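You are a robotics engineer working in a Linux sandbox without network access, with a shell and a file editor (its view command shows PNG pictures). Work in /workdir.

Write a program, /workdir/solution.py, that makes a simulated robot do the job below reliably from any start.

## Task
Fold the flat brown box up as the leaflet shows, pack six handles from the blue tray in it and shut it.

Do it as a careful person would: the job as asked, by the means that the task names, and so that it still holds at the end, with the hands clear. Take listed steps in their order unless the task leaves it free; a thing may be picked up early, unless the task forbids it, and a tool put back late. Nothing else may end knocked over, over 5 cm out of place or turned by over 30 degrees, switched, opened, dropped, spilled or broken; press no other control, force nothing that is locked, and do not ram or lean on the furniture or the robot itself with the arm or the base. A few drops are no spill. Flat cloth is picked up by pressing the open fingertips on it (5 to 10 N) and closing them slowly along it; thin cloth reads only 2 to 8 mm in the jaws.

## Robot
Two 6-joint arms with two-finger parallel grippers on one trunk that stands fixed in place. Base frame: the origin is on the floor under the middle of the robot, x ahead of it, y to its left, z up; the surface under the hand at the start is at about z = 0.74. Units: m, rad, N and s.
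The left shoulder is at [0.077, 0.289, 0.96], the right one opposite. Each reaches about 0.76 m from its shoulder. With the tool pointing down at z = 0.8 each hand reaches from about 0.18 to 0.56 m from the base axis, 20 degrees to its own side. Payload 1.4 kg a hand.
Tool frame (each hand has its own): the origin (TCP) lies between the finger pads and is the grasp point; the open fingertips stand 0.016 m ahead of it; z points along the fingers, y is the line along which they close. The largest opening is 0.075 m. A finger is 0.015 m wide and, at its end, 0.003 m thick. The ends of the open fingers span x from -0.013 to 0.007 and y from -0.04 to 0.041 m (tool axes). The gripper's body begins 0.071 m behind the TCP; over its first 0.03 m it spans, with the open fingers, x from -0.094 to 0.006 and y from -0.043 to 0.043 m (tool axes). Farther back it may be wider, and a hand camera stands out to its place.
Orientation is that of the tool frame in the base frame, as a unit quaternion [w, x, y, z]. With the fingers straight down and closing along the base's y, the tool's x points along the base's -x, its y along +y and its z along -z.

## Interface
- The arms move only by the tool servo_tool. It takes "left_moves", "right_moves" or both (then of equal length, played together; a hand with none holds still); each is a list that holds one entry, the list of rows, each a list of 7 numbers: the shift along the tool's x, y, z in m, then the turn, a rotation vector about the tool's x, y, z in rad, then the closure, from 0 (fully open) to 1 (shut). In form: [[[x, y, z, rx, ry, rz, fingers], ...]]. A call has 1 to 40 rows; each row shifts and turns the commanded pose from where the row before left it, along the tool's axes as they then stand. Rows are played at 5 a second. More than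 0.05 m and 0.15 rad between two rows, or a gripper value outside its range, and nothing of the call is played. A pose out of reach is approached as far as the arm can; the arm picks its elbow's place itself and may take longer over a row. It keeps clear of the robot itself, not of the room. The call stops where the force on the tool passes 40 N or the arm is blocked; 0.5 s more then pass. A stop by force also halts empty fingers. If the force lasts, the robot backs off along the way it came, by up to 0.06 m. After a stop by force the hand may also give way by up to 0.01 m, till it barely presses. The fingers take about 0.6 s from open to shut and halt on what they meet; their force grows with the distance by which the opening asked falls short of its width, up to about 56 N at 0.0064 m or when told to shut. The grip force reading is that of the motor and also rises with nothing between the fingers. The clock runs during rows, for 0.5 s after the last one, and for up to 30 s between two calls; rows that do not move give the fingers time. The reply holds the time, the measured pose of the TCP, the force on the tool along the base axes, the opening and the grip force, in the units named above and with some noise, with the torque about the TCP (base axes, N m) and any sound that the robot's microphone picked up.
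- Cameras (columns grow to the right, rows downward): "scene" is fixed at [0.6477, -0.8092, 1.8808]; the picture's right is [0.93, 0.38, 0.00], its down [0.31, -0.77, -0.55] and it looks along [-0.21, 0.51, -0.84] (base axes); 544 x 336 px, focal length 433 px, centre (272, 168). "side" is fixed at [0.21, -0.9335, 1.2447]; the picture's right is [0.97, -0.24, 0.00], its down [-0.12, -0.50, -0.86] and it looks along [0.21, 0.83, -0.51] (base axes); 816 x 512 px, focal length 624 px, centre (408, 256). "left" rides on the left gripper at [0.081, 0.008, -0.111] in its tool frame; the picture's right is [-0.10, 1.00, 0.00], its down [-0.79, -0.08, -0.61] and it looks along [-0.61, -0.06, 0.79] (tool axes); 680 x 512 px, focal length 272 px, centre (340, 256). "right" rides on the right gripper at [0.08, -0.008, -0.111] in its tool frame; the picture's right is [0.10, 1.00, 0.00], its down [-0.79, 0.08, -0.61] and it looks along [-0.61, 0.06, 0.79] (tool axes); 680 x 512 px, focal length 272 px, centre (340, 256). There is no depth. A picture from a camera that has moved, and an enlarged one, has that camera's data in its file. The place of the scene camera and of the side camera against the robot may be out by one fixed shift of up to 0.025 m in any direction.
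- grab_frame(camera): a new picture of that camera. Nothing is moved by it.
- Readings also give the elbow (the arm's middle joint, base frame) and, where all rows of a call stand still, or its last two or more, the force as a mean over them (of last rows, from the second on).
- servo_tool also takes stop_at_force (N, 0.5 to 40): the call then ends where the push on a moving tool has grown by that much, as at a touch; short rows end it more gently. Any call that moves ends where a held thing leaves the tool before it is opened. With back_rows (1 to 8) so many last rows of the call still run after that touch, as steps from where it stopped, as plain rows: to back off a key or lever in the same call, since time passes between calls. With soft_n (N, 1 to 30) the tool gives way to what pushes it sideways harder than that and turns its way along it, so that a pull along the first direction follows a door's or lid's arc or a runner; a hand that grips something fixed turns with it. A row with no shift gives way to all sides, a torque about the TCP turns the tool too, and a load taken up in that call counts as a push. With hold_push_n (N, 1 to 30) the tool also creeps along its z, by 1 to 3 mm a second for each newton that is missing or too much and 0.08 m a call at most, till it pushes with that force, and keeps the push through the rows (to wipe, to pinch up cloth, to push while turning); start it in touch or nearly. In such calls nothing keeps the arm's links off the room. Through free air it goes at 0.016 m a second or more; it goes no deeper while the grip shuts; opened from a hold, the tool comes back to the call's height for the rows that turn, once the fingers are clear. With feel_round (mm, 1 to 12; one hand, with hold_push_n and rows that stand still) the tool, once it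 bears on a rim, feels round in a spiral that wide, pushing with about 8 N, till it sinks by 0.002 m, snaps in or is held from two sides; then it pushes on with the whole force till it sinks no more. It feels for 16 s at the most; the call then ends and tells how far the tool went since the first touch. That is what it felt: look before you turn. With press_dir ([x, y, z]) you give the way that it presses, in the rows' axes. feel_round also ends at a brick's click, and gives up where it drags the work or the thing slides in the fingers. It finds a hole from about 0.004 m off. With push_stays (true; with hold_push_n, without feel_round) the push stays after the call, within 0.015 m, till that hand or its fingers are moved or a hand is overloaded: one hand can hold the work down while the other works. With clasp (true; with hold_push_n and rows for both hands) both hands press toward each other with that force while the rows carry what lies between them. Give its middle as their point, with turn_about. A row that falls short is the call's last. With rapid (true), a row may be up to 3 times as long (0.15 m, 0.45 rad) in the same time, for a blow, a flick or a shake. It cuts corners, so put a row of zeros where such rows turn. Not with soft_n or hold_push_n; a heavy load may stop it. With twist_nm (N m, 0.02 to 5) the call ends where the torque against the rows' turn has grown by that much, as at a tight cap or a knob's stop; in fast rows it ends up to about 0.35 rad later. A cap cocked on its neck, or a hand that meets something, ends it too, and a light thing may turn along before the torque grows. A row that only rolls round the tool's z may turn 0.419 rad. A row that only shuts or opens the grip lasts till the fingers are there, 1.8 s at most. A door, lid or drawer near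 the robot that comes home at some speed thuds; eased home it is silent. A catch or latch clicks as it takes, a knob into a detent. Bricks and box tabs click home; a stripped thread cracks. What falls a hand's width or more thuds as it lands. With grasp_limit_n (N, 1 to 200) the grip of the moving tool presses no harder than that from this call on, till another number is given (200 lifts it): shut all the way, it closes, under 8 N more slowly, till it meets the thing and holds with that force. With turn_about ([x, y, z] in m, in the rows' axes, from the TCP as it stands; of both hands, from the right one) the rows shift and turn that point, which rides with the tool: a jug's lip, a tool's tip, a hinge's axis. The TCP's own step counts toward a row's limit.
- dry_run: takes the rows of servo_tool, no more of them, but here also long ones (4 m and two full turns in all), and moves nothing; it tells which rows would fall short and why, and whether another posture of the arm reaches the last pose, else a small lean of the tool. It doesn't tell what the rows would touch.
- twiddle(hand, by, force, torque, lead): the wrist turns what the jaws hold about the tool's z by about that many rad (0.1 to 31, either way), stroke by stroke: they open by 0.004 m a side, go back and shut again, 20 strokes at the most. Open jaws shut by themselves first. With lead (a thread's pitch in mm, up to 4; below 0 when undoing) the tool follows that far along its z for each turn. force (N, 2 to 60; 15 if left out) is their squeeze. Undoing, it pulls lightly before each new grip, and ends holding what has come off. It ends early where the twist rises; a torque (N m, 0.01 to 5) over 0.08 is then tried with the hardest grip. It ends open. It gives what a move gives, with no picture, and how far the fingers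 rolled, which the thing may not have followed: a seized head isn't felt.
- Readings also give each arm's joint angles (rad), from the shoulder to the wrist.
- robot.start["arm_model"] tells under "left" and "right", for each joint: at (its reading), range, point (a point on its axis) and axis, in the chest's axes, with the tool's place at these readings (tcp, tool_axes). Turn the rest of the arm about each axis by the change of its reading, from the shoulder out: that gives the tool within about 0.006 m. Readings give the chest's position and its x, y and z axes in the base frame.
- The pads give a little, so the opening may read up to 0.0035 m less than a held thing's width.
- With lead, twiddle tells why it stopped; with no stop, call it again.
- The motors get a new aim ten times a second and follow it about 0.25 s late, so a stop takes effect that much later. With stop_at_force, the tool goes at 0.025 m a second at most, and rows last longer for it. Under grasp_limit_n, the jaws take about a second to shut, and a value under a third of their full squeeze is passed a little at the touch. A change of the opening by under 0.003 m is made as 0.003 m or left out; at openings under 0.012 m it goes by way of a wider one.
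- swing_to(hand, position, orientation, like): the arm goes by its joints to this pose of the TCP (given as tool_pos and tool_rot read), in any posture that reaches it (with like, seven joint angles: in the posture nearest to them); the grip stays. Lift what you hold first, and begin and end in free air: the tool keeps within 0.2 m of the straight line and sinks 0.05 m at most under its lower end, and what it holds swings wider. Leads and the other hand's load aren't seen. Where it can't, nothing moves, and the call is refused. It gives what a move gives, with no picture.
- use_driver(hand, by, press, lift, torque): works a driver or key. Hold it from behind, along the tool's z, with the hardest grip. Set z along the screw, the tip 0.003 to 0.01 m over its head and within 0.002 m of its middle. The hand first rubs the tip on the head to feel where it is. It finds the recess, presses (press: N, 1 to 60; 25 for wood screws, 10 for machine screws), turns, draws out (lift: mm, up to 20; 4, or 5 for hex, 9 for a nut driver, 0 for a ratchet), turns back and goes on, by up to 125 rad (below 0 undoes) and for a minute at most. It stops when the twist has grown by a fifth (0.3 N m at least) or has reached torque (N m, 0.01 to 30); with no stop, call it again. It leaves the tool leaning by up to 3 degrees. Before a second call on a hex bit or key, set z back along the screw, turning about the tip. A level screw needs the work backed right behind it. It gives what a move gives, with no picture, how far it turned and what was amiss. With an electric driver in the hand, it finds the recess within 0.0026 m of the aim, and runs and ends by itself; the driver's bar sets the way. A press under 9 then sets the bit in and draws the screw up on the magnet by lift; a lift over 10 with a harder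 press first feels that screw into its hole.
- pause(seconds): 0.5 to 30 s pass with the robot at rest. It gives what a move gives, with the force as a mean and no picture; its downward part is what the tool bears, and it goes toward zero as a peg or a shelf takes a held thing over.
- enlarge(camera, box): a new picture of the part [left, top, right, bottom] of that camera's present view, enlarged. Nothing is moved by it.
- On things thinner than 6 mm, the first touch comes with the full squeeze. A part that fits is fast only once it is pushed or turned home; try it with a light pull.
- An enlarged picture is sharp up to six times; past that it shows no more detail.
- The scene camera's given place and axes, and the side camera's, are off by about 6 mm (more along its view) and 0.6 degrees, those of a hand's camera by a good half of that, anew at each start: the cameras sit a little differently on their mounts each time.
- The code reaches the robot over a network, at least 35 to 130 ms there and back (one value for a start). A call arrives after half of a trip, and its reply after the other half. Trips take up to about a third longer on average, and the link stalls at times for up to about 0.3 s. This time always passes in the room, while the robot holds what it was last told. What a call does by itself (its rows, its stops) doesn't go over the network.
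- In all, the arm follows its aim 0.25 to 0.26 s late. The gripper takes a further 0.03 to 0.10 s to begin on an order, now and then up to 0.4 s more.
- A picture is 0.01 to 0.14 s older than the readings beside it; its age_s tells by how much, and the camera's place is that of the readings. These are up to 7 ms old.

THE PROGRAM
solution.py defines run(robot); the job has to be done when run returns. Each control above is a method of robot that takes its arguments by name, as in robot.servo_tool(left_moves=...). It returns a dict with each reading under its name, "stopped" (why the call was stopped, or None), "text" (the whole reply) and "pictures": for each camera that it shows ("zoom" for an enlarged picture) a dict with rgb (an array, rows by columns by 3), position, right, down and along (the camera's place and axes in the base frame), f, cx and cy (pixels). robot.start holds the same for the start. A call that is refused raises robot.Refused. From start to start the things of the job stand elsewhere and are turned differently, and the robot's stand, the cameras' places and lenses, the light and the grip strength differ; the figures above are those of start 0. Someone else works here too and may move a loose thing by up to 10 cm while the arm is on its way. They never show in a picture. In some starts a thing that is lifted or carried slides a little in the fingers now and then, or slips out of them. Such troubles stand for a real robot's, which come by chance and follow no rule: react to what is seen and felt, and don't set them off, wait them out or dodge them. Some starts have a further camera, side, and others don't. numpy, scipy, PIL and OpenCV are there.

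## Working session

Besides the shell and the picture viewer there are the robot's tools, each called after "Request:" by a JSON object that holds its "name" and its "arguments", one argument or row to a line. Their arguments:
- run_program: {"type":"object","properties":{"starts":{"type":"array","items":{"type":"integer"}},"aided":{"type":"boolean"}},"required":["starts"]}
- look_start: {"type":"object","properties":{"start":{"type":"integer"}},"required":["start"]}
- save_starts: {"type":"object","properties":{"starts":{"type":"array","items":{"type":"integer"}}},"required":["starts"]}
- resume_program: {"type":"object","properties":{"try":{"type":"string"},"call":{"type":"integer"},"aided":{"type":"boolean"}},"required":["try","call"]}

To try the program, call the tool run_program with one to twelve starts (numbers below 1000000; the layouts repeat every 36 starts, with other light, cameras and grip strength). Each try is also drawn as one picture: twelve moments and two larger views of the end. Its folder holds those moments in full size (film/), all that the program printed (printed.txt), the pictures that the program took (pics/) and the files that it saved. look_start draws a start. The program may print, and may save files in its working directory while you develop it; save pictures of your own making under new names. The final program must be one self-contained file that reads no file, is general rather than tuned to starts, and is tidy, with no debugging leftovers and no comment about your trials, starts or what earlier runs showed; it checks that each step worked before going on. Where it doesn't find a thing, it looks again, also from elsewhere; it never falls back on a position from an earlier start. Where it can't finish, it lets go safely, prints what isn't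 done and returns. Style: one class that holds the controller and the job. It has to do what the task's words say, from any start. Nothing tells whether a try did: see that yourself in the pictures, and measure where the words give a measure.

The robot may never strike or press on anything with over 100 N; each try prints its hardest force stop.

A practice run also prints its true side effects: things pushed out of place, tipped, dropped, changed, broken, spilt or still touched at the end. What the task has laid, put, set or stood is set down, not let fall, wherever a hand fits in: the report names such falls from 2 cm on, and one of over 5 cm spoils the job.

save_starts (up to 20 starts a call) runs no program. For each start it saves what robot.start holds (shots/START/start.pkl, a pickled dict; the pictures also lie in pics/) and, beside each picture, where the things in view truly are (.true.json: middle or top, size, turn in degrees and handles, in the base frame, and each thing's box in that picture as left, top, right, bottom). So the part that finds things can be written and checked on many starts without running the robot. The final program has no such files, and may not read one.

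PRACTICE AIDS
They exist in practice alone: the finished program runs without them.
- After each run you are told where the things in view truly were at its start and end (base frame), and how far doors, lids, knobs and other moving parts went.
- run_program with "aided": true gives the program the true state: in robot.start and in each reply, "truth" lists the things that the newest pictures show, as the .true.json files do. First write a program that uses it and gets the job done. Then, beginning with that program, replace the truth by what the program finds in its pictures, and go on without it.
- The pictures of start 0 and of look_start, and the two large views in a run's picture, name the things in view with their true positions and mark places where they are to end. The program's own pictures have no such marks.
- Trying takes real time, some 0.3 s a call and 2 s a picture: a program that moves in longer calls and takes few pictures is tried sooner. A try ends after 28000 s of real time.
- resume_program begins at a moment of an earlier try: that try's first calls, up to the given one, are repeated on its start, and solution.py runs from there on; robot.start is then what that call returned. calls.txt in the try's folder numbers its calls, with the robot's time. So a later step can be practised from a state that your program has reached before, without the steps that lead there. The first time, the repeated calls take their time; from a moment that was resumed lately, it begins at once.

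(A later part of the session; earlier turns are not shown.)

```bash
cd /workdir; cat src/b_vis.py
```

```text
# ---------------------------------------------------------------- the blank

CARD = 0.0028


def blank_panels():
    """The panels of the blank: parent, a point of the crease, the way out from it, outline (mm)."""
    both = lambda half: half + [(-u, v) for u, v in half[::-1]]
    table = {
        'base': (None, (0, 0), 0, both([(86.5, -76.5), (86.5, 76.5)])),
        'front': ('base', (0, 76.5), 90, both([(88, 76.5), (88, 124.7)])),
        'rim': ('front', (0, 124.7), 90, both([(83.3, 124.7), (83, 131.5)])),
        'inner': ('rim', (0, 131.5), 90, both([(83, 131.5), (80.3, 176.5)])),
        'back': ('base', (0, -76.5), -90, both([(86.5, -124.7), (86.5, -76.5)])),
        'lid': ('back', (0, -124.7), -90, both([(82, -267), (82, -124.7)])),
        'flap': ('lid', (0, -267), -90, both([(64.7, -305), (77, -267)])),
    }
    for name, k in (('far', 1), ('near', -1)):
        flip = lambda points: [(k * u, v) for u, v in points][::k]
        table[name + ' side'] = ('base', (k * 86.5, 0), 90 - 90 * k,
                                 flip([(86.5, -73.1), (134.4, -73.1), (134.4, 73.1), (86.5, 73.1)]))
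        table[name + ' front ear'] = (name + ' side', (k * 110, 73.1), 90,
                                      flip([(89.5, 73.1), (132, 73.1), (132, 113), (122, 132), (89.5, 132)]))
        table[name + ' back ear'] = (name + ' side', (k * 110, -73.1), -90,
                                     flip([(89.5, -127), (122, -127), (132, -107), (132, -73.1), (89.5, -73.1)]))
        table[name + ' wing'] = ('lid', (k * 82, -200), 90 - 90 * k,
                                 flip([(82, -258), (121.3, -243), (121.3, -173), (113, -156), (105, -143),
                                       (95, -133), (82, -127.5)]))
    panels = {}
    for name, (parent, point, way, outline) in table.items():
        corners = np.c_[A(outline) / 1000, np.full(len(outline), CARD / 2)]
        panels[name] = dict(parent=parent, point=A([point[0] / 1000, point[1] / 1000, CARD / 2]), way=rad(way),
                            axis=np.cross(rot(UP * rad(way))[:, 0], UP), corners=corners,
                            chain=(panels[parent]['chain'] + [name]) if parent else [])
    return panels


PANELS = blank_panels()
NAMES = list(PANELS)
HINGES = NAMES[1:]


def edge_samples(step=0.005):
    """Points along every panel's outline and along the slots: place, direction, panel, kind."""
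    rows = []
    for k, (name, panel) in enumerate(PANELS.items()):
        creases = [p for n, p in PANELS.items() if p['parent'] and name in (n, p['parent'])]
        lines = [(a, b, None) for a, b in zip(panel['corners'], np.roll(panel['corners'], -1, 0))]
        if name == 'base':
            lines += [(A([u, 0.0698, CARD]), A([u + 0.034, 0.0698, CARD]), SLOT) for u in (-0.064, 0.030)]
        for a, b, kind in lines:
            length = norm(b - a)
            folded = any(max(norm(np.cross(q - p['point'], p['axis'])) for q in (a, b)) < 0.001
                         for p in creases)
            count = int(length / step)
            for t in (np.arange(count) + 0.5) / max(count, 1):
                point = a + (b - a) * t
                if name == 'inner' and point[1] > 0.176 and 0.03 < abs(point[0]) < 0.064:
                    point = point + [0, 0.0025, 0]
                rows.append([*point, *(b - a) / length, k, kind or (CREASE if folded else CUT)])
    rows = A(rows)
    return rows[:, :3], rows[:, 3:6], rows[:, 6].astype(int), rows[:, 7].astype(int)


CREASE, CUT, SLOT = range(3)
EDGE_POINT, EDGE_WAY, EDGE_PANEL, EDGE_KIND = edge_samples()


def carried_by(hinge):
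    return [k for k, name in enumerate(NAMES) if hinge in PANELS[name]['chain']]


def panel_poses(B, angles):
    """For each panel, the map from the flat blank to where it is now."""
    poses = {'base': B}
    for name in HINGES:
        panel = PANELS[name]
        poses[name] = poses[panel['parent']] @ turn_about(panel['point'], panel['axis'] * rad(angles[name]))
    return poses


def behind(lengths, angles, short, roll):
    """Where a leaning fingertip backs a row of panels, this far short of their end (mm, in the first crease's frame)."""
    way = lambda angle: A([np.cos(rad(angle)), np.sin(rad(angle))])
    totals = np.cumsum(angles)
    end = [0, 1.4] + way(totals) @ lengths
    return end - short * way(max(totals[-1], 100 + roll)) + 1.4 * way(totals[-1] - 90)


def card_hits(poses, eye, points):
    """For each panel, how far along the ray from eye to each point it is met (1 is at the point)."""
    hits = np.full((len(NAMES), len(points)), np.inf)
    for k, name in enumerate(NAMES):
        back = inv(poses[name])
        origin = move(back, eye)
        rays = move(back, points) - origin
        t = (CARD / 2 - origin[2]) / np.where(abs(rays[:, 2]) < 1e-9, 1e-9, rays[:, 2])
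        flat = origin[:2] + rays[:, :2] * t[:, None]
        corners = PANELS[name]['corners'][:, :2]
        sides = np.roll(corners, -1, 0) - corners
        inward = np.c_[-sides[:, 1], sides[:, 0]]
        inside = (flat @ inward.T >= np.sum(corners * inward, 1)).all(1) & (t > 0)
        hits[k, inside] = t[inside]
    return hits


def prepare(picture):
    """Adds the colour planes that the searches use."""
    rgb = cv2.GaussianBlur(picture['rgb'].astype(np.float32), (0, 0), 0.8)
    red, green, blue = rgb[..., 0], rgb[..., 1], rgb[..., 2]
    orange = (red - blue > 0.64 * red + 2) & (green < 0.63 * red)
    brown = (red - blue > 0.2 * red + 3) & (green > blue) & ~orange
    return dict(picture, hue=(green - (red + blue) / 2) / np.maximum(red - blue, 8), light=np.log(rgb.mean(2) + 6),
                brown=brown, orange=orange, blue=blue - red > 0.3 * blue + 5, warmth=(red - blue) / (red + 1),
                other=cv2.dilate((~brown).astype(np.uint8), np.ones((5, 5), np.uint8)))


def pixels(view, C, points):
    local = (A(points) - C[:3, 3]) @ C[:3, :3]
    return local[..., :2] / np.maximum(local[..., 2:], 1e-3) * view['f'] + [view['cx'], view['cy']]


def sample(plane, uv, order=1, outside=None):
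    extra = dict(mode='nearest') if outside is None else dict(mode='constant', cval=outside)
    return map_coordinates(plane, [uv[..., 1] - 0.5, uv[..., 0] - 0.5], order=order, **extra)


def visible_edges(view, C, B, angles, only=None):
    """The card's edges that this camera should see: outlines against the table, and cut edges before card."""
    poses = panel_poses(B, angles)
    index = np.arange(len(EDGE_KIND)) if only is None else np.flatnonzero(np.isin(EDGE_PANEL, only))
    T = A([poses[name] for name in NAMES])[EDGE_PANEL[index]]
    point = np.einsum('nij,nj->ni', T[:, :3, :3], EDGE_POINT[index]) + T[:, :3, 3]
    way, normal = np.einsum('nij,nj->ni', T[:, :3, :3], EDGE_WAY[index]), T[:, :3, 2]
    eye = C[:3, 3]
    ray = point - eye
    across = np.cross(way, ray)
    across /= norm(across, axis=1, keepdims=True)
    across *= np.sign(np.sum(across * np.cross(way, normal), 1) + 1e-12)[:, None]
    rim = point + normal * (CARD / 2 * np.sign(np.sum(normal * across, 1)))[:, None]
    distance = norm(ray, axis=1)
    hidden = card_hits(poses, eye, point)
    hidden[EDGE_PANEL[index], np.arange(len(index))] = np.inf
    seen = (hidden.min(0) > 1 - 0.004 / distance) & (ray @ C[:3, 2] > 0.04)
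    beyond = np.minimum(*[card_hits(poses, eye, rim + across * gap).min(0) for gap in (0.0012, 0.004)])
    kind = EDGE_KIND[index]
    outline = np.isinf(beyond) & (kind != SLOT)
    before_card = (kind == SLOT) | ((kind == CUT) & np.isfinite(beyond) & ((beyond - 1) * distance > 0.008))
    point = np.where(outline[:, None], rim, point)
    uv = pixels(view, C, point)
    along = pixels(view, C, point + way * 1e-4) - uv
    scale = norm(along, axis=1) / 1e-4
    along /= scale[:, None] * 1e-4 + 1e-12
    out = np.c_[-along[:, 1], along[:, 0]]
    out *= np.sign(np.sum(out * (pixels(view, C, point + across * 1e-4) - uv), 1))[:, None]
    keep = seen & (outline | before_card) & (sample(view['other'], uv, 0, 1) == 0)
    found = dict(point=point, uv=uv, along=along, out=out, outline=outline, panel=EDGE_PANEL[index],
                 worth=np.clip(scale * 0.005 / 5, 0, 1))
    return {key: value[keep] for key, value in found.items()}, poses


def edge_response(view, edges, reach):
    """How much like the expected edge the picture looks across each one; 1 is a clear edge."""
    offsets = np.arange(-reach - 4, reach + 4.01, 0.5)
    line = edges['uv'][:, None] + offsets[None, :, None] * edges['out'][:, None]
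    band = line[None] + A([-2.0, 0, 2.0])[:, None, None, None] * edges['along'][None, :, None]
    hue, light = sample(view['hue'], band).mean(0), sample(view['light'], band).mean(0)
    run = lambda plane, kernel: cv2.filter2D(plane, -1, A([kernel], np.float32), borderType=cv2.BORDER_REPLICATE)
    step = run(hue, np.r_[np.ones(4), 0, -np.ones(4)] / 4) / 0.05
    dark = np.minimum(run(light, np.r_[np.ones(4) / 4, np.zeros(2), -np.ones(5) / 5, np.zeros(6)]),
                      run(light, np.r_[np.zeros(6), -np.ones(5) / 5, np.zeros(2), np.ones(4) / 4])) / 0.10
    shade = abs(run(light, np.r_[np.ones(4), 0, -np.ones(4)] / 4)) / 0.25
    response = np.where(edges['outline'][:, None], step, np.maximum(dark, np.minimum(shade, 0.9)))
    response[sample(view['other'], line, 0, 1) > 0] = 0
    return offsets[8:-8], response[:, 8:-8]


def edge_score(view, C, B, angles, only=None, reach=2):
    """Evidence for a state of the box: edges found where it puts them count for it, missing ones against."""
    edges, _ = visible_edges(view, C, B, angles, only)
    if not len(edges['uv']):
        return 0.0
    offsets, response = edge_response(view, edges, reach)
    best = (np.clip(response, 0, 1) * (1 - 0.3 * (offsets / reach) ** 2)).max(1)
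    return float(np.sum((best - 0.45) * edges['worth']))


def fit_box(view, camera, state, cover, angles, free, reaches):
    """Fits the state and the free hinges (name: spread in degrees) to one picture.

    The state ends with the box's place; camera gives the camera's pose for a state.
    """
    count = len(state)
    prior = np.r_[state, rad([angles[name] for name in free])]
    known = np.diag(np.r_[np.zeros(count), rad(list(free.values())) ** -2.0])
    known[:count, :count] = inv(cover)
    x, angles = prior.copy(), dict(angles)
    swings = [difference(camera(state + step), camera(state)) / 1e-5 for step in np.eye(count)[:-3] * 1e-5]
    for reach in reaches:
        C, B = camera(x[:count]), place_pose(x[count - 3:count])
        edges, poses = visible_edges(view, C, B, angles)
        if len(edges['uv']) < 10:
            return None
        miss, strength = edge_misses(view, edges, reach)
        P = edges['point']
        pull = np.stack([np.sum((pixels(view, C, P + e) - edges['uv']) * edges['out'], 1) / 1e-5
                         for e in np.eye(3) * 1e-5], 1)
        motions = [-swing[:3] - np.cross(swing[3:], P - C[:3, 3]) for swing in swings]
        motions += [A([1.0, 0, 0]), A([0, 1.0, 0]), np.cross(UP, P - B[:3, 3])]
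        for name in free:
            T, moved = poses[name], np.isin(edges['panel'], carried_by(name))
            motions.append(np.cross(T[:3, :3] @ PANELS[name]['axis'], P - move(T, PANELS[name]['point'])) * moved[:, None])
        J = np.stack([np.sum(pull * motion, 1) for motion in motions], 1)
        trust = (strength > 0.5) * edges['worth'] * np.where(edges['outline'], 1, 0.3) / max(1.5, reach / 2) ** 2
        change = np.zeros(len(x))
        for _ in range(5):
            weight = trust / (1 + ((miss - J @ change) / max(0.8, reach / 4)) ** 2)
            information = J.T @ (J * weight[:, None]) + known
            change = np.linalg.solve(information, J.T @ (weight * miss) + known @ (prior - x))
        x += change
        angles.update(zip(free, deg(x[count:])))
    good, cover = (strength > 0.5) & (abs(miss - J @ change) < 1.5), inv(information)
    return dict(state=x[:count], cover=cover[:count, :count], angles=angles, edges=edges, ok=good,
                doubts=dict(zip(free, deg(np.sqrt(np.diag(cover)[count:])))),
                good=float(np.sum(good * edges['worth'])), share=float(np.average(good, weights=edges['worth'])))


def edge_misses(view, edges, reach):
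    """How far across itself each edge lies from the likeliest edge in the picture, and how clear that one is."""
    offsets, response = edge_response(view, edges, reach)
    rows, last = np.arange(len(response)), len(offsets) - 2
    j = np.clip((np.minimum(response, 1.0) + 0.1 * response - 0.2 * abs(offsets) / reach).argmax(1), 1, last)
    for _ in range(3):
        j = np.clip(j + (response[rows, j + 1] > response[rows, j]) - (response[rows, j - 1] > response[rows, j]), 1, last)
    a, b, c = response[rows, j - 1], response[rows, j], response[rows, j + 1]
    return offsets[j] + np.clip(0.25 * (a - c) / np.minimum(a - 2 * b + c, -1e-6), -0.5, 0.5), b


FINGER = A([[6.3, 23.3, -60], [6.3, 23.4, -50], [6.3, 15.6, -31], [6.3, 7.5, -12], [6.3, 2.6, 15.3], [6.3, 0, 15.3],
            [-5.7, 0, 15.3], [-23.4, 0, -8], [-42.9, 0, -38]]) / 1000


def fit_mount(view, mount, gap):
    """Corrects the camera's place on the hand by the outline of the open fingers."""
    points, ways = [], []
    for k in (1, -1):
        corners = (FINGER + [0, gap / 2, 0]) * [1, k, 1]
        for a, b, count in zip(corners, corners[1:], (1, 5, 5, 8, 2, 4, 6, 6)):
            points += [a + (b - a) * t for t in (np.arange(count) + 0.5) / count]
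            ways += [unit(b - a) * k] * count
    points, ways = A(points), A(ways)
    light = cv2.GaussianBlur(view['rgb'].max(2).astype(np.float32), (0, 0), 0.6)
    shifted = lambda x: pose(mount[:3, 3] + x[:3], mount[:3, :3] @ rot(x[3:]))
    spread, x = np.r_[[0.003] * 3, [0.0045] * 3], np.zeros(6)
    for reach in (20, 14, 10, 6, 4, 3, 3):
        uv = pixels(view, shifted(x), points)
        along = pixels(view, shifted(x), points + ways * 1e-4) - uv
        out = np.c_[-along[:, 1], along[:, 0]] / norm(along, axis=1, keepdims=True)
        offsets = np.arange(-reach, reach + 0.01, 0.25)
        across = lambda shift: sample(light, uv[:, None] + (offsets + shift)[None, :, None] * out[:, None])
        response = across(1) - across(-1)
        miss, clear = offsets[response.argmax(1)], response.max(1) > 12
        J = np.stack([np.sum((pixels(view, shifted(x + e), points) - uv) * out, 1) / 1e-5 for e in np.eye(6) * 1e-5], 1)
        change = np.zeros(6)
        for _ in range(5):
            weight = clear / 0.36 / (1 + ((miss - J @ change) / max(0.4, reach / 6)) ** 2)
            change = np.linalg.solve(J.T @ (J * weight[:, None]) + np.diag(spread ** -2.0), J.T @ (weight * miss) - x / spread ** 2)
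        x += change
    return shifted(x), int(np.sum(clear & (abs(miss - J @ change) < 1)))


def camera_pose(picture):
    return pose(picture['position'], np.c_[picture['right'], picture['down'], picture['along']])
```

```bash
cd /workdir; cat src/c_ctl.py
```

```text
# ---------------------------------------------------------------- the controller and the job

ERRORS = {'left': slice(0, 9), 'right': slice(9, 18)}
PARK = {'left': pose([0.27, 0.27, 0.96], axes(-UP, [-1, 0, 0])), 'right': pose([0.27, -0.33, 0.96], axes(-UP, [-1, 0, 0]))}
LOCAL_SPREAD = np.r_[[0.0008] * 3, [rad(0.35)] * 3]
TRAVEL_HEIGHT = TABLE + 0.11
MAP_STEP = 0.005
MAP = np.stack(np.meshgrid(np.arange(0.15, 0.8, MAP_STEP), np.arange(-0.7, 0.4, MAP_STEP), TABLE, indexing='ij'), -1)[:, :, 0]
# Where the box is best within the arms' reach (x, y, turn): for the work on its walls, and for that on its lid.
WALL_STATION, LID_STATION = A([0.39, -0.185, rad(4)]), A([0.375, -0.1, rad(-14)])
FULL_WIDTH = 75
EARS = ['far front ear', 'far back ear', 'near back ear', 'near front ear']
FRONT = ['front', 'rim', 'inner', 'far front ear', 'near front ear']
# Where a tab is pinched (on the flat blank, mm), and the way that the fingers point there.
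PINCHES = {'far front ear': ((108.5, 111), (-1, 0)), 'near front ear': ((-108.5, 111), (1, 0)),
           'far back ear': ((108.5, -111), (-1, 0)), 'near back ear': ((-108.5, -111), (1, 0)),
           'far wing': ((110, -231), (0, 1)), 'near wing': ((-110, -231), (0, 1)), 'flap': ((0, -284), (0, 1))}
# Rolling the inner wall over: the inner fingertip's x and z, the roll, the outer one's x, and the push inward and down.
ROLL_OVER = ((-15, 73, -36, 18, 5, 3), (-22, 69, -36, 18, 4.5, 4), (-26, 63, -35, 16, 4, 5.5), (-29, 56, -33, 12, 3.5, 6.5),
             (-31, 48, -29, 8, 3, 8), (-31, 40, -22, 5, 3, 8.5))
SQUEEZE = ((-31, 32, -15, 4, 8.5), (-30, 25, -8, 3, 8), (-28, 18, -2, 2, 7), (-26, 16, 0, 2, 5), (-18.6, 15, 0, 1.4, 3))
SLOTS = [(u, v) for u in (35, -35) for v in (-39, 35, -2)]

# The ways in which a hand may do a step: for each option its tip poses and its cost. The hand has to clear these points
# of card in its first poses (in all, if checked is None), and pushes with about this force in the loaded ones.
Reach = collections.namedtuple('Reach', 'hand options poses cost card checked force loaded',
                               defaults=(np.zeros((0, 3)), None, (0, 0, 0), slice(0)))
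Choice = collections.namedtuple('Choice', 'worth option balls room free share')


class Unfinished(Exception):
    """A step that could not be done."""


class Lost(Exception):
    """The box is not where or how it was thought to be, or a hand met something."""


class BoxPacker:
    """Moves the arms, keeps track of the box and does the job step by step."""

    def __init__(self, robot):
        self.robot, self.reading = robot, robot.start
        self.command = {hand: self.measured(hand) for hand in HANDS}
        self.width = {hand: FULL_WIDTH for hand in HANDS}
        self.trim = {hand: np.zeros(6) for hand in HANDS}
        self.local = {hand: np.zeros(6) for hand in HANDS}
        self.angles = {name: 0.0 for name in HINGES}
        self.extra = {hand: np.zeros(3) for hand in HANDS}
        self.mount, self.grasp = {}, {}
        self.holder, self.chosen, self.shunned = 'left', [], collections.Counter()
        self.state = self.cover = self.free = self.table_edge = None

    # ------------------------------------------------------------ what is known

    def start_estimate(self, place, spread):
        """Sets up the estimate: each arm's errors, which nearly cancel at the work, and the box's place."""
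        self.state, self.cover = np.r_[np.zeros(18), place], np.diag(np.r_[np.zeros(18), spread] ** 2)
        work = pose([place[0], place[1], TABLE + 0.02], axes(-UP, [-1, 0, 0]))
        for hand, part in ERRORS.items():
            site = work if hand == 'right' else pose([0, 0.15, 0]) @ work
            self.state[part][:6] = JOINT_OFFSET
            spread = np.diag(np.r_[JOINT_SPREAD, [0.004 if hand == 'right' else 0.012] * 3])
            spread[6:, :6] = -posture(hand, site)['J'][:3] * JOINT_SPREAD
            self.state[part][6:] = -posture(hand, site)['J'][:3] @ JOINT_OFFSET
            self.cover[part, part] = spread @ spread.T

    @property
    def B(self):
        return place_pose(self.state[-3:])

    def doubt(self, shift, turn):
        """The box may have moved by about so many millimetres and degrees."""
        self.cover[-3:, -3:] += np.diag([shift / 1000, shift / 1000, rad(turn)]) ** 2

    def measured(self, hand):
        w, x, y, z = self.reading[hand + '_tool_rot']
        return pose(self.reading[hand + '_tool_pos'], Rotation.from_quat([x, y, z, w]).as_matrix())

    def gap(self, hand):
        return self.reading[hand + '_finger_gap'] * 1000

    def tool(self, hand):
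        return nudged(true_tool(hand, self.measured(hand), self.state[ERRORS[hand]]), self.local[hand])

    def tip(self, hand):
        """The pose of the point between the fingertips, in the box frame."""
        return inv(self.B) @ self.tool(hand) @ TIP

    # ------------------------------------------------------------ moving

    def aim(self, hand, tip, force=(0, 0, 0), at=None):
        """The command that puts the fingertips at tip and lets them push there, or at another point (box frame)."""
        B, errors = self.B, self.state[ERRORS[hand]]
        T = pose(-errors[6:]) @ nudged(B @ tip @ inv(TIP), -self.local[hand]) @ inv(FINGER_SET)
        arm, force = posture(hand, T), B[:3, :3] @ force
        lever = move(B, tip[:3, 3] if at is None else at) - (B @ tip @ inv(TIP))[:3, 3]
        return forward(hand, arm['q'] - errors[:6] - sag(T, arm['J']) + self.trim[hand] + give(arm, force, lever)[0])

    def play(self, hand, path, **options):
        """Plays (command, width in millimetres) pairs, with rows put in between as needed."""
        rows, commands, last = [], [], self.command[hand]
        for target, width in path:
            step = difference(target, last)
            count = int(max(norm(step[:3]) / 0.047, norm(step[3:]) / 0.147)) + 1
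            for k in range(1, count + 1):
                commands.append(nudged(last, step * k / count))
                row = difference(inv(([self.command[hand]] + commands)[-2]) @ commands[-1], np.eye(4))
                rows.append([*map(float, row), float(np.clip(1 - width / FULL_WIDTH, 0, 1))])
            last, self.width[hand] = target, width
        for k in range(0, len(rows), 40):
            self.reading = self.robot.servo_tool(**{hand + '_moves': [rows[k:k + 40]]}, **options)
            stopped, start, end = self.reading['stopped'], self.command[hand], commands[k:k + 40][-1]
            self.command[hand] = self.measured(hand) if stopped else end
            if stopped and ('force' in stopped or 'blocked' in stopped):
                raise Lost(stopped)
            if stopped:
                return
            for shift, turn in re.findall(r'short by ([\d.]+) m and ([\d.]+) rad', self.reading['text']):
                if float(shift) > 0.006 or float(turn) > 0.06:
                    way = difference(start, end)
                    self.command[hand] = nudged(end, way * min(1, float(shift) / (norm(way[:3]) + 1e-6)))
                    raise Lost('out of reach')

    def go(self, hand, *commands, width=None, rest=0, **options):
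        width = self.width[hand] if width is None else width
        self.play(hand, [(T, width) for T in commands + commands[-1:] * rest], **options)

    def grip(self, hand, width, **options):
        self.go(hand, self.command[hand], width=width, **options)

    def wait(self, seconds):
        self.reading = self.robot.pause(seconds=seconds)

    def glide(self, hand, target):
        """Commands that slow down on the way to the target."""
        return [nudged(self.command[hand], difference(target, self.command[hand]) * share) for share in (0.45, 0.72, 0.88, 0.96, 1)]

    def travel(self, hand, target, width=None, height=TRAVEL_HEIGHT):
        """Goes through free air to a command: up, across by the joints, and down."""
        lag = difference(self.measured(hand), self.command[hand])
        if norm(lag[3:]) > rad(1.5) or norm(lag[:3]) > 0.02:
            self.command[hand] = self.measured(hand)
        other, ways = HANDS[hand == 'left'], []
        card = np.zeros((0, 4)) if self.state is None else self.card_balls(self.card())
        others = A([arm_balls(other, T) for T in (self.measured(other), self.command[other])])
        for rise in (0, 0.04, 0.08, 0.13):
            lifted = lambda T: eased(hand, raised(T, max(0.0, height + rise - T[2, 3]) * 1000))
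            q0, q1 = posture(hand, lifted(self.command[hand]))['q'], posture(hand, lifted(target))['q']
            count = int(max(abs(q1 - q0).max() / 0.11, norm(target[:3, 3] - self.command[hand][:3, 3]) / 0.04)) + 1
            across = [lifted(forward(hand, q0 + (q1 - q0) * k / count)) for k in range(count + 1)]
            balls = A([arm_balls(hand, T) for T in across])
            ways.append((min(0.012, clearance(balls, card), arm_clearance(balls, others)) - rise / 100, across))
            if ways[-1][0] > 0.01:
                break
        free, across = max(ways, key=lambda way: way[0])
        if free < 0.004:
            self.note('tight', None, hand, round(free * 1000))
        self.go(hand, *across, target, width=width, rest=1)

    def approach(self, hand, tip, width, height=TRAVEL_HEIGHT):
        self.trim[hand], self.extra[hand] = np.zeros(6), np.zeros(3)
        self.travel(hand, self.aim(hand, inv(self.B) @ eased(hand, self.B @ tip @ inv(TIP)) @ TIP), width, height)

    def settle(self, hand, tip):
        """Goes to a pose in free air and takes out what the joints' friction leaves of the way."""
        self.go(hand, *self.glide(hand, self.aim(hand, tip)))
        for _ in range(2):
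            miss = difference(tip, self.tip(hand))
            if norm(miss[:2]) < 0.0012 and abs(miss[2]) < 0.003 and norm(miss[3:]) < rad(0.6):
                break
            wanted = posture(hand, self.aim(hand, tip))['q'] - self.trim[hand]
            self.trim[hand] += np.clip(0.7 * (wanted - posture(hand, self.measured(hand))['q']), -0.05, 0.05)
            self.go(hand, self.aim(hand, tip), rest=1)

    def follow(self, hand, tip, at, width, force, limit=4, **options):
        """One step against springy card: pushes at a point, and learns how much more force the next step needs."""
        self.play(hand, [(self.aim(hand, tip, force + self.extra[hand], at), width)] * 2, **options)
        T = self.B @ tip @ inv(TIP)
        J = posture(hand, T)['J']
        J = self.B[:3, :3].T @ (J[:3] + np.cross(J[3:].T, move(self.B, at) - T[:3, 3]).T)
        miss = at - move(self.tip(hand) @ inv(tip), at)
        self.note('follow', hand, np.round(force + self.extra[hand], 1), np.round(miss * 1000))
        extra = 0.8 * self.extra[hand] + 0.6 * np.linalg.solve(J / STIFFNESS @ J.T, miss)
        self.extra[hand] = extra * min(1, limit / norm(extra))
        return miss

    def lift_off(self, hand, height):
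        """Takes a pressing hand straight up from where it really is."""
        tip = self.tip(hand)
        self.go(hand, self.aim(hand, raised(tip, 6)), eased(hand, self.aim(hand, raised(tip, height))), rest=1)

    def park(self, hand):
        if norm(difference(self.command[hand], PARK[hand])) > 0.01:
            self.travel(hand, PARK[hand], FULL_WIDTH)

    # ------------------------------------------------------------ planning

    def card(self, without=(), **angles):
        """Points along the card's edges as it is folded now, or with some hinges at other angles (box frame)."""
        panels = panel_poses(np.eye(4), dict(self.angles, **angles))
        return np.vstack([move(panels[name], EDGE_POINT[EDGE_PANEL == k]) for k, name in enumerate(NAMES)
                          if name not in without or name == 'base'])

    def card_balls(self, card):
        """Balls at those points of card that stand above the table."""
        return np.c_[move(self.B, card), np.full(len(card), CARD / 2)][card[:, 2] > 0.012]

    def rate(self, reach, within):
        """The options that are worth nearly as much as the best, by the room they leave to joint limits and card."""
        card, rated, choices = self.card_balls(reach.card), [], []
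        for option in reach.options:
            tips = A(reach.poses(option))
            room = joint_angles(reach.hand, self.B @ tips @ inv(TIP))[1].min()
            rated.append((min(room, 0.25) + min(room - 0.08, 0) * 5 - reach.cost(option)
                          - 0.12 * self.shunned[reach.hand, option], option, tips, room))
        for worth, option, tips, room in sorted(rated, key=lambda entry: -entry[0]):
            if choices and worth < max(choice.worth for choice in choices) - within:
                break
            tools, force = self.B @ tips @ inv(TIP), self.B[:3, :3] @ reach.force
            arms = [posture(reach.hand, T) for T in tools[reach.loaded]]
            gives = [give(arm, force, [0, 0, -0.016]) for arm in arms]
            pushed = [forward(reach.hand, arm['q'] + lead) for arm, (lead, _) in zip(arms, gives)]
            balls = A([arm_balls(reach.hand, T) for T in [*tools, *pushed]])
            free = min(clearance(balls[:len(tips)][:reach.checked], card), body_clearance(balls[:len(tips)]))
            share = min([1] + [share for _, share in gives])
            choices.append(Choice(worth + min(free - 0.008, 0) * 25 + share - 1, option, balls, room, free, share))
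        return sorted(choices, key=lambda choice: -choice.worth)

    def choose(self, reach):
        best = self.rate(reach, 0)[0]
        self.note('choose', reach.hand, best.option, 'room %.2f free %.0f' % (best.room, best.free * 1000))
        self.chosen = [(reach.hand, best.option)]
        return best.option

    def choose_both(self, first, second, cost=lambda one, two: 0):
        """The best options for two hands that work together and have to keep clear of each other."""
        pairs = [(one.worth + two.worth - cost(one.option, two.option), one, two)
                 for one, two in itertools.product(self.rate(first, 0.4), self.rate(second, 0.4))]
        best = (-np.inf,)
        for worth, one, two in sorted(pairs, key=lambda pair: -pair[0]):
            if worth > best[0]:
                free = arm_clearance(one.balls, two.balls)
                best = max(best, (worth + min(free - 0.025, 0) * 10 + min(free - 0.01, 0) * 20, one, two, free), key=lambda pair: pair[0])
        self.best = best
        for reach, choice in zip((first, second), best[1:]):
            self.note('choose', reach.hand, choice.option, 'room %.2f free %.0f apart %.0f share %.2f' % (choice.room, choice.free * 1000, best[3] * 1000, choice.share))
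        self.chosen = [(first.hand, best[1].option), (second.hand, best[2].option)]
        return best[1].option, best[2].option

    def arrange(self, station, bearing=(), swept=(), slack=0.025):
        """Brings the box as near to a station as the table and the things on it allow, unless it is about there.

        The points in bearing will be pressed on, and those in swept must be free for a finger (mm).
        """
        def spread(points, places):
            turned = (points[:, 0] + 1j * points[:, 1]) * np.exp(1j * places[:, 2:]) + places[:, :1] + 1j * places[:, 1:2]
            return np.stack([turned.real, turned.imag])

        def gaps(points, places):
            cells = (spread(points, places) - MAP[0, 0, :2, None, None]) / MAP_STEP
            return map_coordinates(self.free, cells, order=1).min(1, initial=1)

        def better_place():
            turns = rad(np.arange(-20, 21, 2)) if self.standing_sides() else here[:, 2]
            places = A(list(itertools.product(np.arange(0.36, 0.53, 0.01), np.arange(-0.32, -0.05, 0.01), turns)))
            places = places[(borne(places) > 0.004) & (gaps(np.vstack([outline, swept]), places) > 0.013)]
            for share in (0.15, 0.3, 0.5, 0.75):
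                places = places[gaps(outline, here + (places - here) * share) > min(0.01, gaps(outline, here)[0] - 0.003)]
            fine = borne(here)[0] > 0 and gaps(swept, here)[0] > 0.008
            if len(places) and not (fine and distance(here)[0] < distance(places).min() + slack):
                return places[distance(places).argmin()]

        here, card = self.state[None, -3:].copy(), self.card()[::2]
        outline, swept = card[card[:, 2] < 0.04, :2], A(swept).reshape(-1, 2) / 1000
        borne = lambda places: spread(A([(-35, 70), (-25, -80), *bearing]) / 1000, places)[0].min(1) - self.table_edge
        distance = lambda places: norm((places - station) * [1, 1, 0.3], axis=1) + abs(places[:, 2] - station[2]) * 0.1
        if len(swept) or better_place() is not None:
            self.survey()
            place = better_place()
            if place is not None:
                self.note('arrange', None, np.round(here[0] * [1000, 1000, 57.3]), np.round(place * [1000, 1000, 57.3]))
                self.carry(place)

    def note(self, *words):
        pass

    # ------------------------------------------------------------ looking

    def picture(self, hand):
        view = prepare(self.robot.grab_frame(camera=hand)['pictures'][hand])
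        if hand not in self.mount:
            self.mount[hand], _ = fit_mount(view, inv(self.measured(hand)) @ camera_pose(view), self.gap(hand) / 1000)
        return view

    def camera(self, hand, state):
        """The pose of a hand's camera for a state that begins with the tool's passing error."""
        return nudged(true_tool(hand, self.measured(hand), state[6:][ERRORS[hand]]), state[:6]) @ self.mount[hand]

    def fit(self, hand, view, place, angles, free, reaches):
        state, cover = np.r_[np.zeros(6), self.state[:-3], place], np.diag(np.r_[LOCAL_SPREAD ** 2, np.zeros(21)])
        cover[6:, 6:] = self.cover
        return fit_box(view, lambda x: self.camera(hand, x), state, cover, angles, free, reaches)

    def accept(self, hand, found):
        self.local[hand], self.state = found['state'][:6], found['state'][6:]
        self.cover, self.angles = found['cover'][6:, 6:], found['angles']


    def overlook(self, hand, x, y, pitch):
        """A picture from high above, and the camera's pose."""
        self.travel(hand, eased(hand, pose([x, y, TABLE + 0.22], rot([0, -rad(pitch), 0]) @ axes(-UP, [-1, 0, 0]))), FULL_WIDTH)
        return self.picture(hand), self.camera(hand, np.r_[np.zeros(6), self.state])

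    def survey(self):
        """Maps how far each spot of the table is from the things that stand on it, and finds the table's near edge."""
        seen = {key: np.zeros(MAP.shape[:2], bool) for key in ('brown', 'blue', 'wood')}
        base = move(self.B, mm(*itertools.product((-60, -30, 0, 30, 60), (-50, -25, 0, 25), (3,))))
        self.park('left')
        for hand, x, y, pitch in (('right', 0.42, -0.38, 22), ('right', 0.32, -0.22, 0), ('right', 0.42, -0.2, 22), ('left', 0.40, 0.08, 12)):
            view, C = self.overlook(hand, x, y, pitch)
            card = pixels(view, C, base)
            card = sample(view['warmth'], card)[sample(view['brown'], card, 0, 0) > 0]
            view['wood'] = view['warmth'] > (0.85 * np.median(card) if len(card) > 5 else np.inf)
            for key in seen:
                seen[key] |= sample(view[key], pixels(view, C, MAP), 0, 0) > 0
        self.park('left')
        xs, ys = MAP[:, 0, 0], MAP[0, :, 1]
        if self.table_edge is None:
            self.table_edge = min(xs[np.argmax(seen['wood'][:, (ys > -0.45) & (ys < 0.05)].mean(1) > 0.7)], self.state[-3] - 0.12)
        free = cv2.morphologyEx(seen['brown'].astype(np.uint8), cv2.MORPH_CLOSE, np.ones((3, 3))) | (MAP[..., 0] < self.table_edge + 0.03)
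        free = (free & ~seen['blue']).astype(np.uint8)
        self.free = (cv2.distanceTransform(free, cv2.DIST_L2, 5) - cv2.distanceTransform(1 - free, cv2.DIST_L2, 5)) * MAP_STEP
        self.note('survey', None, round(self.table_edge, 3))

    def calibrate(self):
        """Looks at the blank from several sides, which tells each arm's errors."""
        for hand, views in (('right', (((0, 0, 130), -UP, [-1, 0, 0]), ((0, -30, 100), [0.3, 0, -1], [0, -1, 0]),
                                       ((0, -30, 100), [0, 0.3, -1], [-0.3, 1, 0]))),
                            ('left', (((0, 110, 110), [0, -0.4, -1], [-1, 0, 0]), ((0, 130, 100), [0, -0.5, -1], [-0.3, 1, 0])))):
            for point, z, x in views:
                self.approach(hand, pose(mm(*point), axes(z, x)), FULL_WIDTH)
                self.look(hand, rough=True)
            self.park(hand)
```

```bash
cd /workdir; sed -n 1,290p src/d_job.py
```

```text
    # ------------------------------------------------------------ where the fingers go

    @staticmethod
    def crease(name, along=0.0):
        """A frame on the table under a panel's crease, with x pointing out over the panel."""
        panel = PANELS[name]
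        return pose(panel['point'] * [1, 1, 0], rot(UP * panel['way'])) @ pose(mm(0, along, 0))

    def fingers_at(self, name, stance, x, z, roll, width=0):
        """Puts the inner fingertip at (x, z) in a crease's frame, and the outer one roll degrees above it.

        A stance is a place along the crease, the side that the hand faces and its lean along the crease.
        Gives the tip pose, the inner fingertip's place and the opening.
        """
        (along, side, lean), R = stance, rot([0, -rad(roll), 0])
        crease = self.crease(name, along)
        middle = mm(x, 0, z + 6 * abs(np.sin(rad(lean)))) + R @ mm(width / 2, 0, 0)
        return crease @ pose(middle, R @ rot([rad(lean), 0, 0]) @ axes(-UP, [0, side, 0])), move(crease, mm(x, 0, z)), width

    def reach(self, hand, name, spots, leans, keys, **more):
        """The stances at a crease in which a hand may go through the keys (x, z, roll and perhaps the opening)."""
        return Reach(hand, list(itertools.product(spots, (1, -1), leans)),
                     lambda stance: [self.fingers_at(name, stance, *key)[0] for key in keys],
                     lambda stance: abs(stance[2]) / 150 + abs(stance[0] - spots[0]) / 1000,
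                     **dict(dict(card=self.card([NAMES[k] for k in carried_by(name)]), loaded=slice(1, None)), **more))

    def press_on(self, hand, tip, force):
        """Comes down slowly on something from just above it, and pushes with a force (box frame)."""
        force, height = A(force, float), (self.tip(hand)[2, 3] - tip[2, 3]) * 1000
        first = force * min(1, 9 / norm(force))
        self.go(hand, *[self.aim(hand, raised(tip, z)) for z in (10, 6, 3, 0, -3, -6) if z < height],
                *[self.aim(hand, tip, first * share) for share in (0.6, 1, 1)])
        if norm(force) > 9:
            self.go(hand, self.aim(hand, tip, (first + force) / 2), self.aim(hand, tip, force), rest=1)

    # ------------------------------------------------------------ holding and moving the box

    def pin_reach(self, spots, force, sweep=({},), leans=((0, 12), (0, 23), (0, 33), (-15, 20), (-15, 32), (-10, 40))):
        def tip(option):
            spot, lean, heading = option
            R = axes([-np.tan(rad(lean[0])), -np.tan(rad(lean[1])), -1], [np.cos(rad(heading)), np.sin(rad(heading)), 0])
            return pose(mm(*spot, 2.8 + 6 * abs(R[2, 0]) + 2.6 * abs(R[2, 1])), R)

        return Reach('left', list(itertools.product(spots, leans, (90, 135, 180, 225))),
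                     lambda option: [tip(option), raised(tip(option), 45)], lambda option: norm(option[1]) / 400,
                     np.vstack([self.card(**angles) for angles in sweep]), None, force, slice(1))

    def pin(self, reach, option):
        """Holds the box down with the left hand's shut fingertips."""
        tip, self.holder = reach.poses(option)[0], 'left'
        self.approach('left', raised(tip, 45), 0)
        self.settle('left', raised(tip, 14))
        self.press_on('left', tip, reach.force)
        self.note('pinned', 'left')

    def unpin(self):
        self.lift_off('left', 60)
        self.park('left')
        self.doubt(3, 1.5)

    def standing_sides(self):
        return [name for name in ('far side', 'near side') if self.angles[name] > 70]

    def hold_reach(self, hand, walls, spots, leans, places=(), force=(0, 0, 0), sweep=()):
        def tip(option):
            angle, middle = self.angles[option[0]], -3.4 if option[0] == 'front' else 0
            return self.fingers_at(option[0], option[1:], middle + 21 * np.cos(rad(angle)), 21, angle - 90)[0]

        return Reach(hand, list(itertools.product(walls, spots, (1, -1), leans)),
                     lambda option: [tip(option), raised(tip(option), 45)]
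                     + [inv(self.B) @ place_pose(place) @ tip(option) for place in places],
                     lambda option: abs(option[3]) / 300 + abs(option[1] - spots[0]) / 500,
                     np.vstack([self.card(FRONT if 'front' in walls else walls, **angles) for angles in sweep or [{}]]), 2, force, slice(1))

    def hold(self, reach, option):
        """Takes a wall between the fingers."""
        hand = self.holder = reach.hand
        self.approach(hand, raised(reach.poses(option)[0], 55), 36)
        self.look(hand, [option[0]])
        self.settle(hand, reach.poses(option)[0])
        self.grip(hand, 0, grasp_limit_n=50)
        self.note('hold', hand)
        if not 1 < self.gap(hand) < 12:
            raise Lost('no wall between the fingers')
        self.angles[option[0]] = 90
        self.grasp[hand] = reach.poses(option)[0]
        self.go(hand, self.aim(hand, self.grasp[hand]), rest=1)

    def let_go(self, hand, height=55):
        self.go(hand, self.aim(hand, self.tip(hand)))
        if 1 < self.gap(hand) < 30:
            self.grip(hand, 30)
        self.lift_off(hand, height)
        self.doubt(3, 1.5)

    def carry(self, place):
        """Draws the box over the table to another place: by a side wall, or else under a fingertip."""
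        start, walls = self.state[-3:].copy(), self.standing_sides()
        count = int(norm((place - start) * [1, 1, 0.2]) / 0.01) + 1
        along = lambda tip: [inv(self.B) @ place_pose(start + (place - start) * k / count) @ tip for k in range(count + 1)]
        if walls:
            reach = self.hold_reach('right', walls, (0, 20, -20), (0, -8, 8), [place])
            self.hold(reach, self.choose(reach))
            self.go('right', *[self.aim('right', tip) for tip in along(self.grasp['right'])], rest=1)
            self.state[-3:] = place
            self.settle('right', self.grasp['right'])
            self.let_go('right')
        else:
            at = lambda pitch: pose(mm(0, -20, 2.8 + pitch / 10), rot([0, -rad(pitch), 0]) @ axes(-UP, [-1, 0, 0]))
            tips = along(at(self.choose(Reach('right', (0, 12, 24, 36), lambda pitch: along(at(pitch)), lambda pitch: pitch / 200))))
            force = 8 * (0.4 * unit(tips[-1][:3, 3] - tips[0][:3, 3]) - UP)
            self.approach('right', raised(tips[0], 50), 0)
            self.look('right')
            self.settle('right', raised(tips[0], 14))
            self.press_on('right', tips[0], [0, 0, -8])
            self.go('right', *[self.aim('right', tip, force) for tip in tips])
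            for _ in range(2):
                self.follow('right', tips[-1], tips[-1][:3, 3], 0, force, 2)
            self.lift_off('right', 70)
            self.state[-3:] = place
        self.doubt(6, 3)
        self.look('right', rough=True)
        self.note('off', 'right', 'carried', np.round(self.state[-3:] * [1000, 1000, 57.3]))

    # ------------------------------------------------------------ the side walls

    def side_reaches(self, name):
        """Nipping a side wall up, pushing it over, and holding the blank down meanwhile."""
        k = np.sign(PANELS[name]['point'][0])
        return [self.reach('right', name, (0, 25, -25), (0, -10, 10), ((-20, 40, -2, 75), (-20, 3, 26, 66))),
                self.reach('right', name, (0, 20, -20), (0, 10 * k, 20 * k),
                           ((53, 45, -4, -64), (50, 0, -4, -64), (20, 38, -2, -40), (-32, 14, 0, -40)), force=(-6 * k, 0, -3)),
                self.pin_reach(list(itertools.product((0, -20 * k, -40 * k), (45, 66, 84))), (2 * k, 0, -17),
                               [{name: angle} for angle in (60, 90, 115, 140)])]

    def nip_side(self, name, reach):
        """One finger stands on the base, the other one grips the flat wall's edge, and a roll of the hand bends it up."""
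        def press(width, roll, force=19.5):
            tip, at, _ = self.fingers_at(name, stance, -20, 2.8, roll, width)
            return self.aim('right', tip, self.crease(name)[:3, :3] @ [-force / 14, 0, -force], at + (tip[:3, 3] - at) * 0.8 * (roll < 0))

        stance, hover = self.choose(reach), lambda z: self.fingers_at(name, stance, -20, z, -2.2, FULL_WIDTH)[0]
        self.approach('right', hover(40), FULL_WIDTH)
        self.look('right', [name])
        self.settle('right', hover(12))
        self.go('right', *[self.aim('right', hover(z)) for z in (9, 6, 3, 0, -3, -5)], *[press(FULL_WIDTH, -2.2, force) for force in (7, 13, 19.5)], rest=1)
        self.note('planted', 'right', name)
        self.go('right', press(68, -2.2), width=60, rest=1, grasp_limit_n=17)
        self.note('shut', 'right', name)
        self.play('right', [(press(68 - roll / 8, roll), 60) for roll in (5, 12, 19, 25, 29)]
                  + [(press(70, roll, force), 70) for roll, force in ((26, 17), (14, 12), (6, 6))])
        self.go('right', self.aim('right', hover(20)), self.aim('right', hover(40)), width=FULL_WIDTH, rest=1)
        self.doubt(3, 1.5)
        self.look('right', [name])
        self.note('off', 'right', 'nipped')

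    def fold_side(self, name):
        """The left hand holds the blank down, while a right finger lifts a side wall by its edge and folds it right over."""
        nipping, pushing, pinning = self.side_reaches(name)
        self.arrange(WALL_STATION, slack=0.025 if self.standing_sides() else 0.2)
        if self.angles[name] < 7:
            return self.nip_side(name, nipping)
        crease = self.crease(name)[:3, :3]
        stance, spot = self.choose_both(pushing, pinning, lambda stance, spot: (spot[0][1] - stance[0] * crease[1, 1]) / 400)
        finger = lambda x, z, roll=-4, width=64: self.fingers_at(name, stance, x, z, roll, -width)[:2]
        push = lambda x, z, inward, up: self.aim('right', finger(x, z)[0], crease @ [-inward, 0, up], finger(x, z)[1])
        edge = lambda angle, below: (48 * np.cos(rad(angle)), max(0, 48 * np.sin(rad(angle)) - below))
        self.approach('right', finger(edge(self.angles[name], 0)[0] + 6, edge(self.angles[name], -25)[1])[0], 64)
        self.pin(pinning, spot)
        self.look('right', [name])
        angle = self.angles[name]
        x, z = edge(angle, 12)
        self.settle('right', finger(x + 5, z + 9)[0])
        self.go('right', *[push(x + 5, z + rise, 0, 0) for rise in (5, 2, -1)], push(x + 4, z, 0, -3 * (z == 0)))
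        if angle < 45:
            self.go('right', *[push(x, z, inward, -2.5 * (z == 0)) for inward in (2, 4, 5.5, 5.5)],
                    *[push(*edge(a, 48 * np.sin(rad(angle)) - z), 5.5, 1) for a in np.linspace(angle, 55, 6)[1:]])
            self.note('st', 'right', 'lifted')
            self.angles[name] = 65
            self.doubt(3, 1.5)
            self.look('right', [name])
            if self.angles[name] < 35:
                raise Lost('the wall has not come up')
        for a, below, inward in ((62, 8, 4), (76, 11, 4.5), (90, 12, 5)):
            if a > self.angles[name]:
                self.follow('right', *finger(*edge(a, below), -2, 40), 40, crease @ [-inward, 0, 0])
        for a, force in ((105, 4.8), (120, 5.5), (133, 7), (143, 9), (144, 9.5)):
            self.follow('right', *finger(*behind((37,), (a,), 0, -100), 0, 40), 40, crease @ A([-np.sin(rad(a)), 0, np.cos(rad(a))]) * force, 3)
        self.note('st', 'right', 'over')
        self.wait(4)
        self.go('right', *[self.aim('right', finger(*behind((39,), (a,), 0, -100), 0, 40)[0], [0, 0, -force])
                           for a, force in ((140, 4), (130, 2), (115, 0), (95, 0), (72, 0))])
        self.lift_off('right', 55)
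        self.unpin()
        self.angles[name] = 82
        self.look('right', [name])
        self.note('off', 'right', name)

    # ------------------------------------------------------------ the ears, the wings and the flap

    def pinch(self, name, side, lean, angle, **angles):
        """The tip pose that pinches a tab which is folded to this angle."""
        point, way = PINCHES[name]
        M = panel_poses(np.eye(4), dict(self.angles, **angles, **{name: angle}))[name]
        return M @ pose(mm(*point, 1.4), axes([*way, 0], side * np.cross([*way, 0], UP)) @ rot([0, rad(lean), 0]))

    def twist_reach(self, name, starts, ends, **angles):
        """The ways to pinch a tab at one of the start angles and turn it to one of the end angles."""
        def poses(option):
            tips = [self.pinch(name, *option[:2], angle, **angles) for angle in np.linspace(*option[2:], 5)]
            return [tips[0] @ pose(mm(0, 0, -45))] + tips

        return Reach('right', list(itertools.product((1, -1), (0, -12, 12, -24, 24), starts, ends)), poses,
                     lambda option: abs(option[1]) / 150 + (option[2] - starts[0]) / 120 + (ends[0] - option[3]) / 60,
                     self.card(NAMES if name in EARS else [NAMES[k] for k in carried_by('lid')]), force=(0, 0, -12 * (name in EARS)),
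                     loaded=slice(1, None))

    def twist(self, name, twisting, pinning, rest, **held):
        """The left hand holds the box down, while the right one pinches a tab and turns it past where it is to rest."""
        (side, lean, start, end), spot = self.choose_both(twisting, pinning)
        hinges = PANELS[name]['chain']
        at = lambda angle, **angles: self.pinch(name, side, lean, angle, **angles)
        self.approach('right', at(start) @ pose(mm(0, 0, -55)), 36)
        self.pin(pinning, spot)
        self.look('right', hinges)
        self.settle('right', at(start) @ pose(mm(0, 0, -30)))
        self.settle('right', at(start))
        self.grip('right', 0, grasp_limit_n=40)
        self.note('pinch', 'right', name)
        if self.gap('right') > 1:
            bent = lambda angle: {hinge: np.interp(angle, [start, start + 40], [self.angles[hinge], held[hinge]]) for hinge in held}
            turn = lambda a, b, step: [self.aim('right', at(angle, **bent(angle)), twisting.force) for angle in np.r_[a:b:step, b]]
            self.go('right', *turn(start, end, 7.5))
            self.wait(5)
            self.note('over', 'right', name)
            self.angles[name] = min(rest, 0.64 * (end - 13))
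            self.go('right', *turn(end, max(self.angles[name], start), -8), self.aim('right', at(max(self.angles[name], start))), rest=1)
        self.grip('right', 25)
        self.go('right', *[self.aim('right', self.tip('right') @ pose(mm(0, 0, -back))) for back in (6, 25)],
                eased('right', self.aim('right', self.tip('right') @ pose(mm(0, 0, -55)))), rest=1)
        self.unpin()
        self.look('right', hinges)
        self.note('off', 'right', name)

    def ear_reaches(self, name):
        return [self.twist_reach(name, [self.angles[name]], [157], **{PANELS[name]['parent']: 88}),
                self.pin_reach(((0, 160), (-55, 160), (55, 160)), (0, 0, -12))]

    def fold_ear(self, name):
        self.arrange(WALL_STATION, [(-88, 73), (-88, -73)] if 'near' in name else ())
        self.twist(name, *self.ear_reaches(name), 90, **{PANELS[name]['parent']: 88})

    def base_pin(self):
        return self.pin_reach(list(itertools.product((0, -25, 25), (15, -5, 35))), (0, 0, -13), leans=((0, 12), (0, 23), (-15, 20), (-28, 14)))

    def fold_wing(self, name):
        """A wing turns farther than the wrist, so it may take two goes."""
        self.arrange(LID_STATION)
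        starts = self.angles[name] + A([0, 10, 20, 30])
        self.twist(name, self.twist_reach(name, starts, [157, *range(145, int(starts[-1]) + 40, -10)]), self.base_pin(), 90)

    def fold_flap(self):
        self.arrange(LID_STATION)
        held = dict(back=self.angles['back'] - 8, lid=self.angles['lid'] - 7)
        self.twist('flap', self.twist_reach('flap', [self.angles['flap']], [100], **held), self.base_pin(), 55, **held)

    # ------------------------------------------------------------ the front wall

    def front_reaches(self, keys, curls, **more):
        walls = [name for name in ('near side', 'far side') if move(self.B, PANELS[name]['point'])[0] > self.table_edge]
        return [self.reach('left', 'front', (10,), (0, -12, 12), keys, **more),
                self.hold_reach('right', walls, (0, 22, -22), (0, -10, 10, -20, 20), force=(0, 0, -19),
                                sweep=[dict(front=92, rim=curl, inner=curl) for curl in curls])]

    def raise_reaches(self):
        return self.front_reaches(((115, 8, -42), (87, 7, -42), (0, 73, -36)), (9,), checked=1, force=(0, -4, 0))

    def push_front(self, stance, front, rim, inner, short, roll, force):
        """One step with the shut fingers behind the inner wall."""
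        total = rad(front + rim + inner)
        place = self.fingers_at('front', stance, *behind((48.2, 6.8, 45), (front, rim, inner), short, roll), roll)
        self.follow('left', *place, force * A([0, -np.sin(total), np.cos(total)]))

    def raise_front(self):
        """The right hand tips the box, so that the left one gets under the front wall and can stand it up."""
        self.arrange(WALL_STATION, swept=[(u, 200) for u in (-30, -10, 10)], slack=0.09)
        pushing, holding = self.raise_reaches()
        stance, wall = self.choose_both(pushing, holding)
        at = lambda x, z, roll=-42: self.fingers_at('front', stance, x, z, roll)[0]
```

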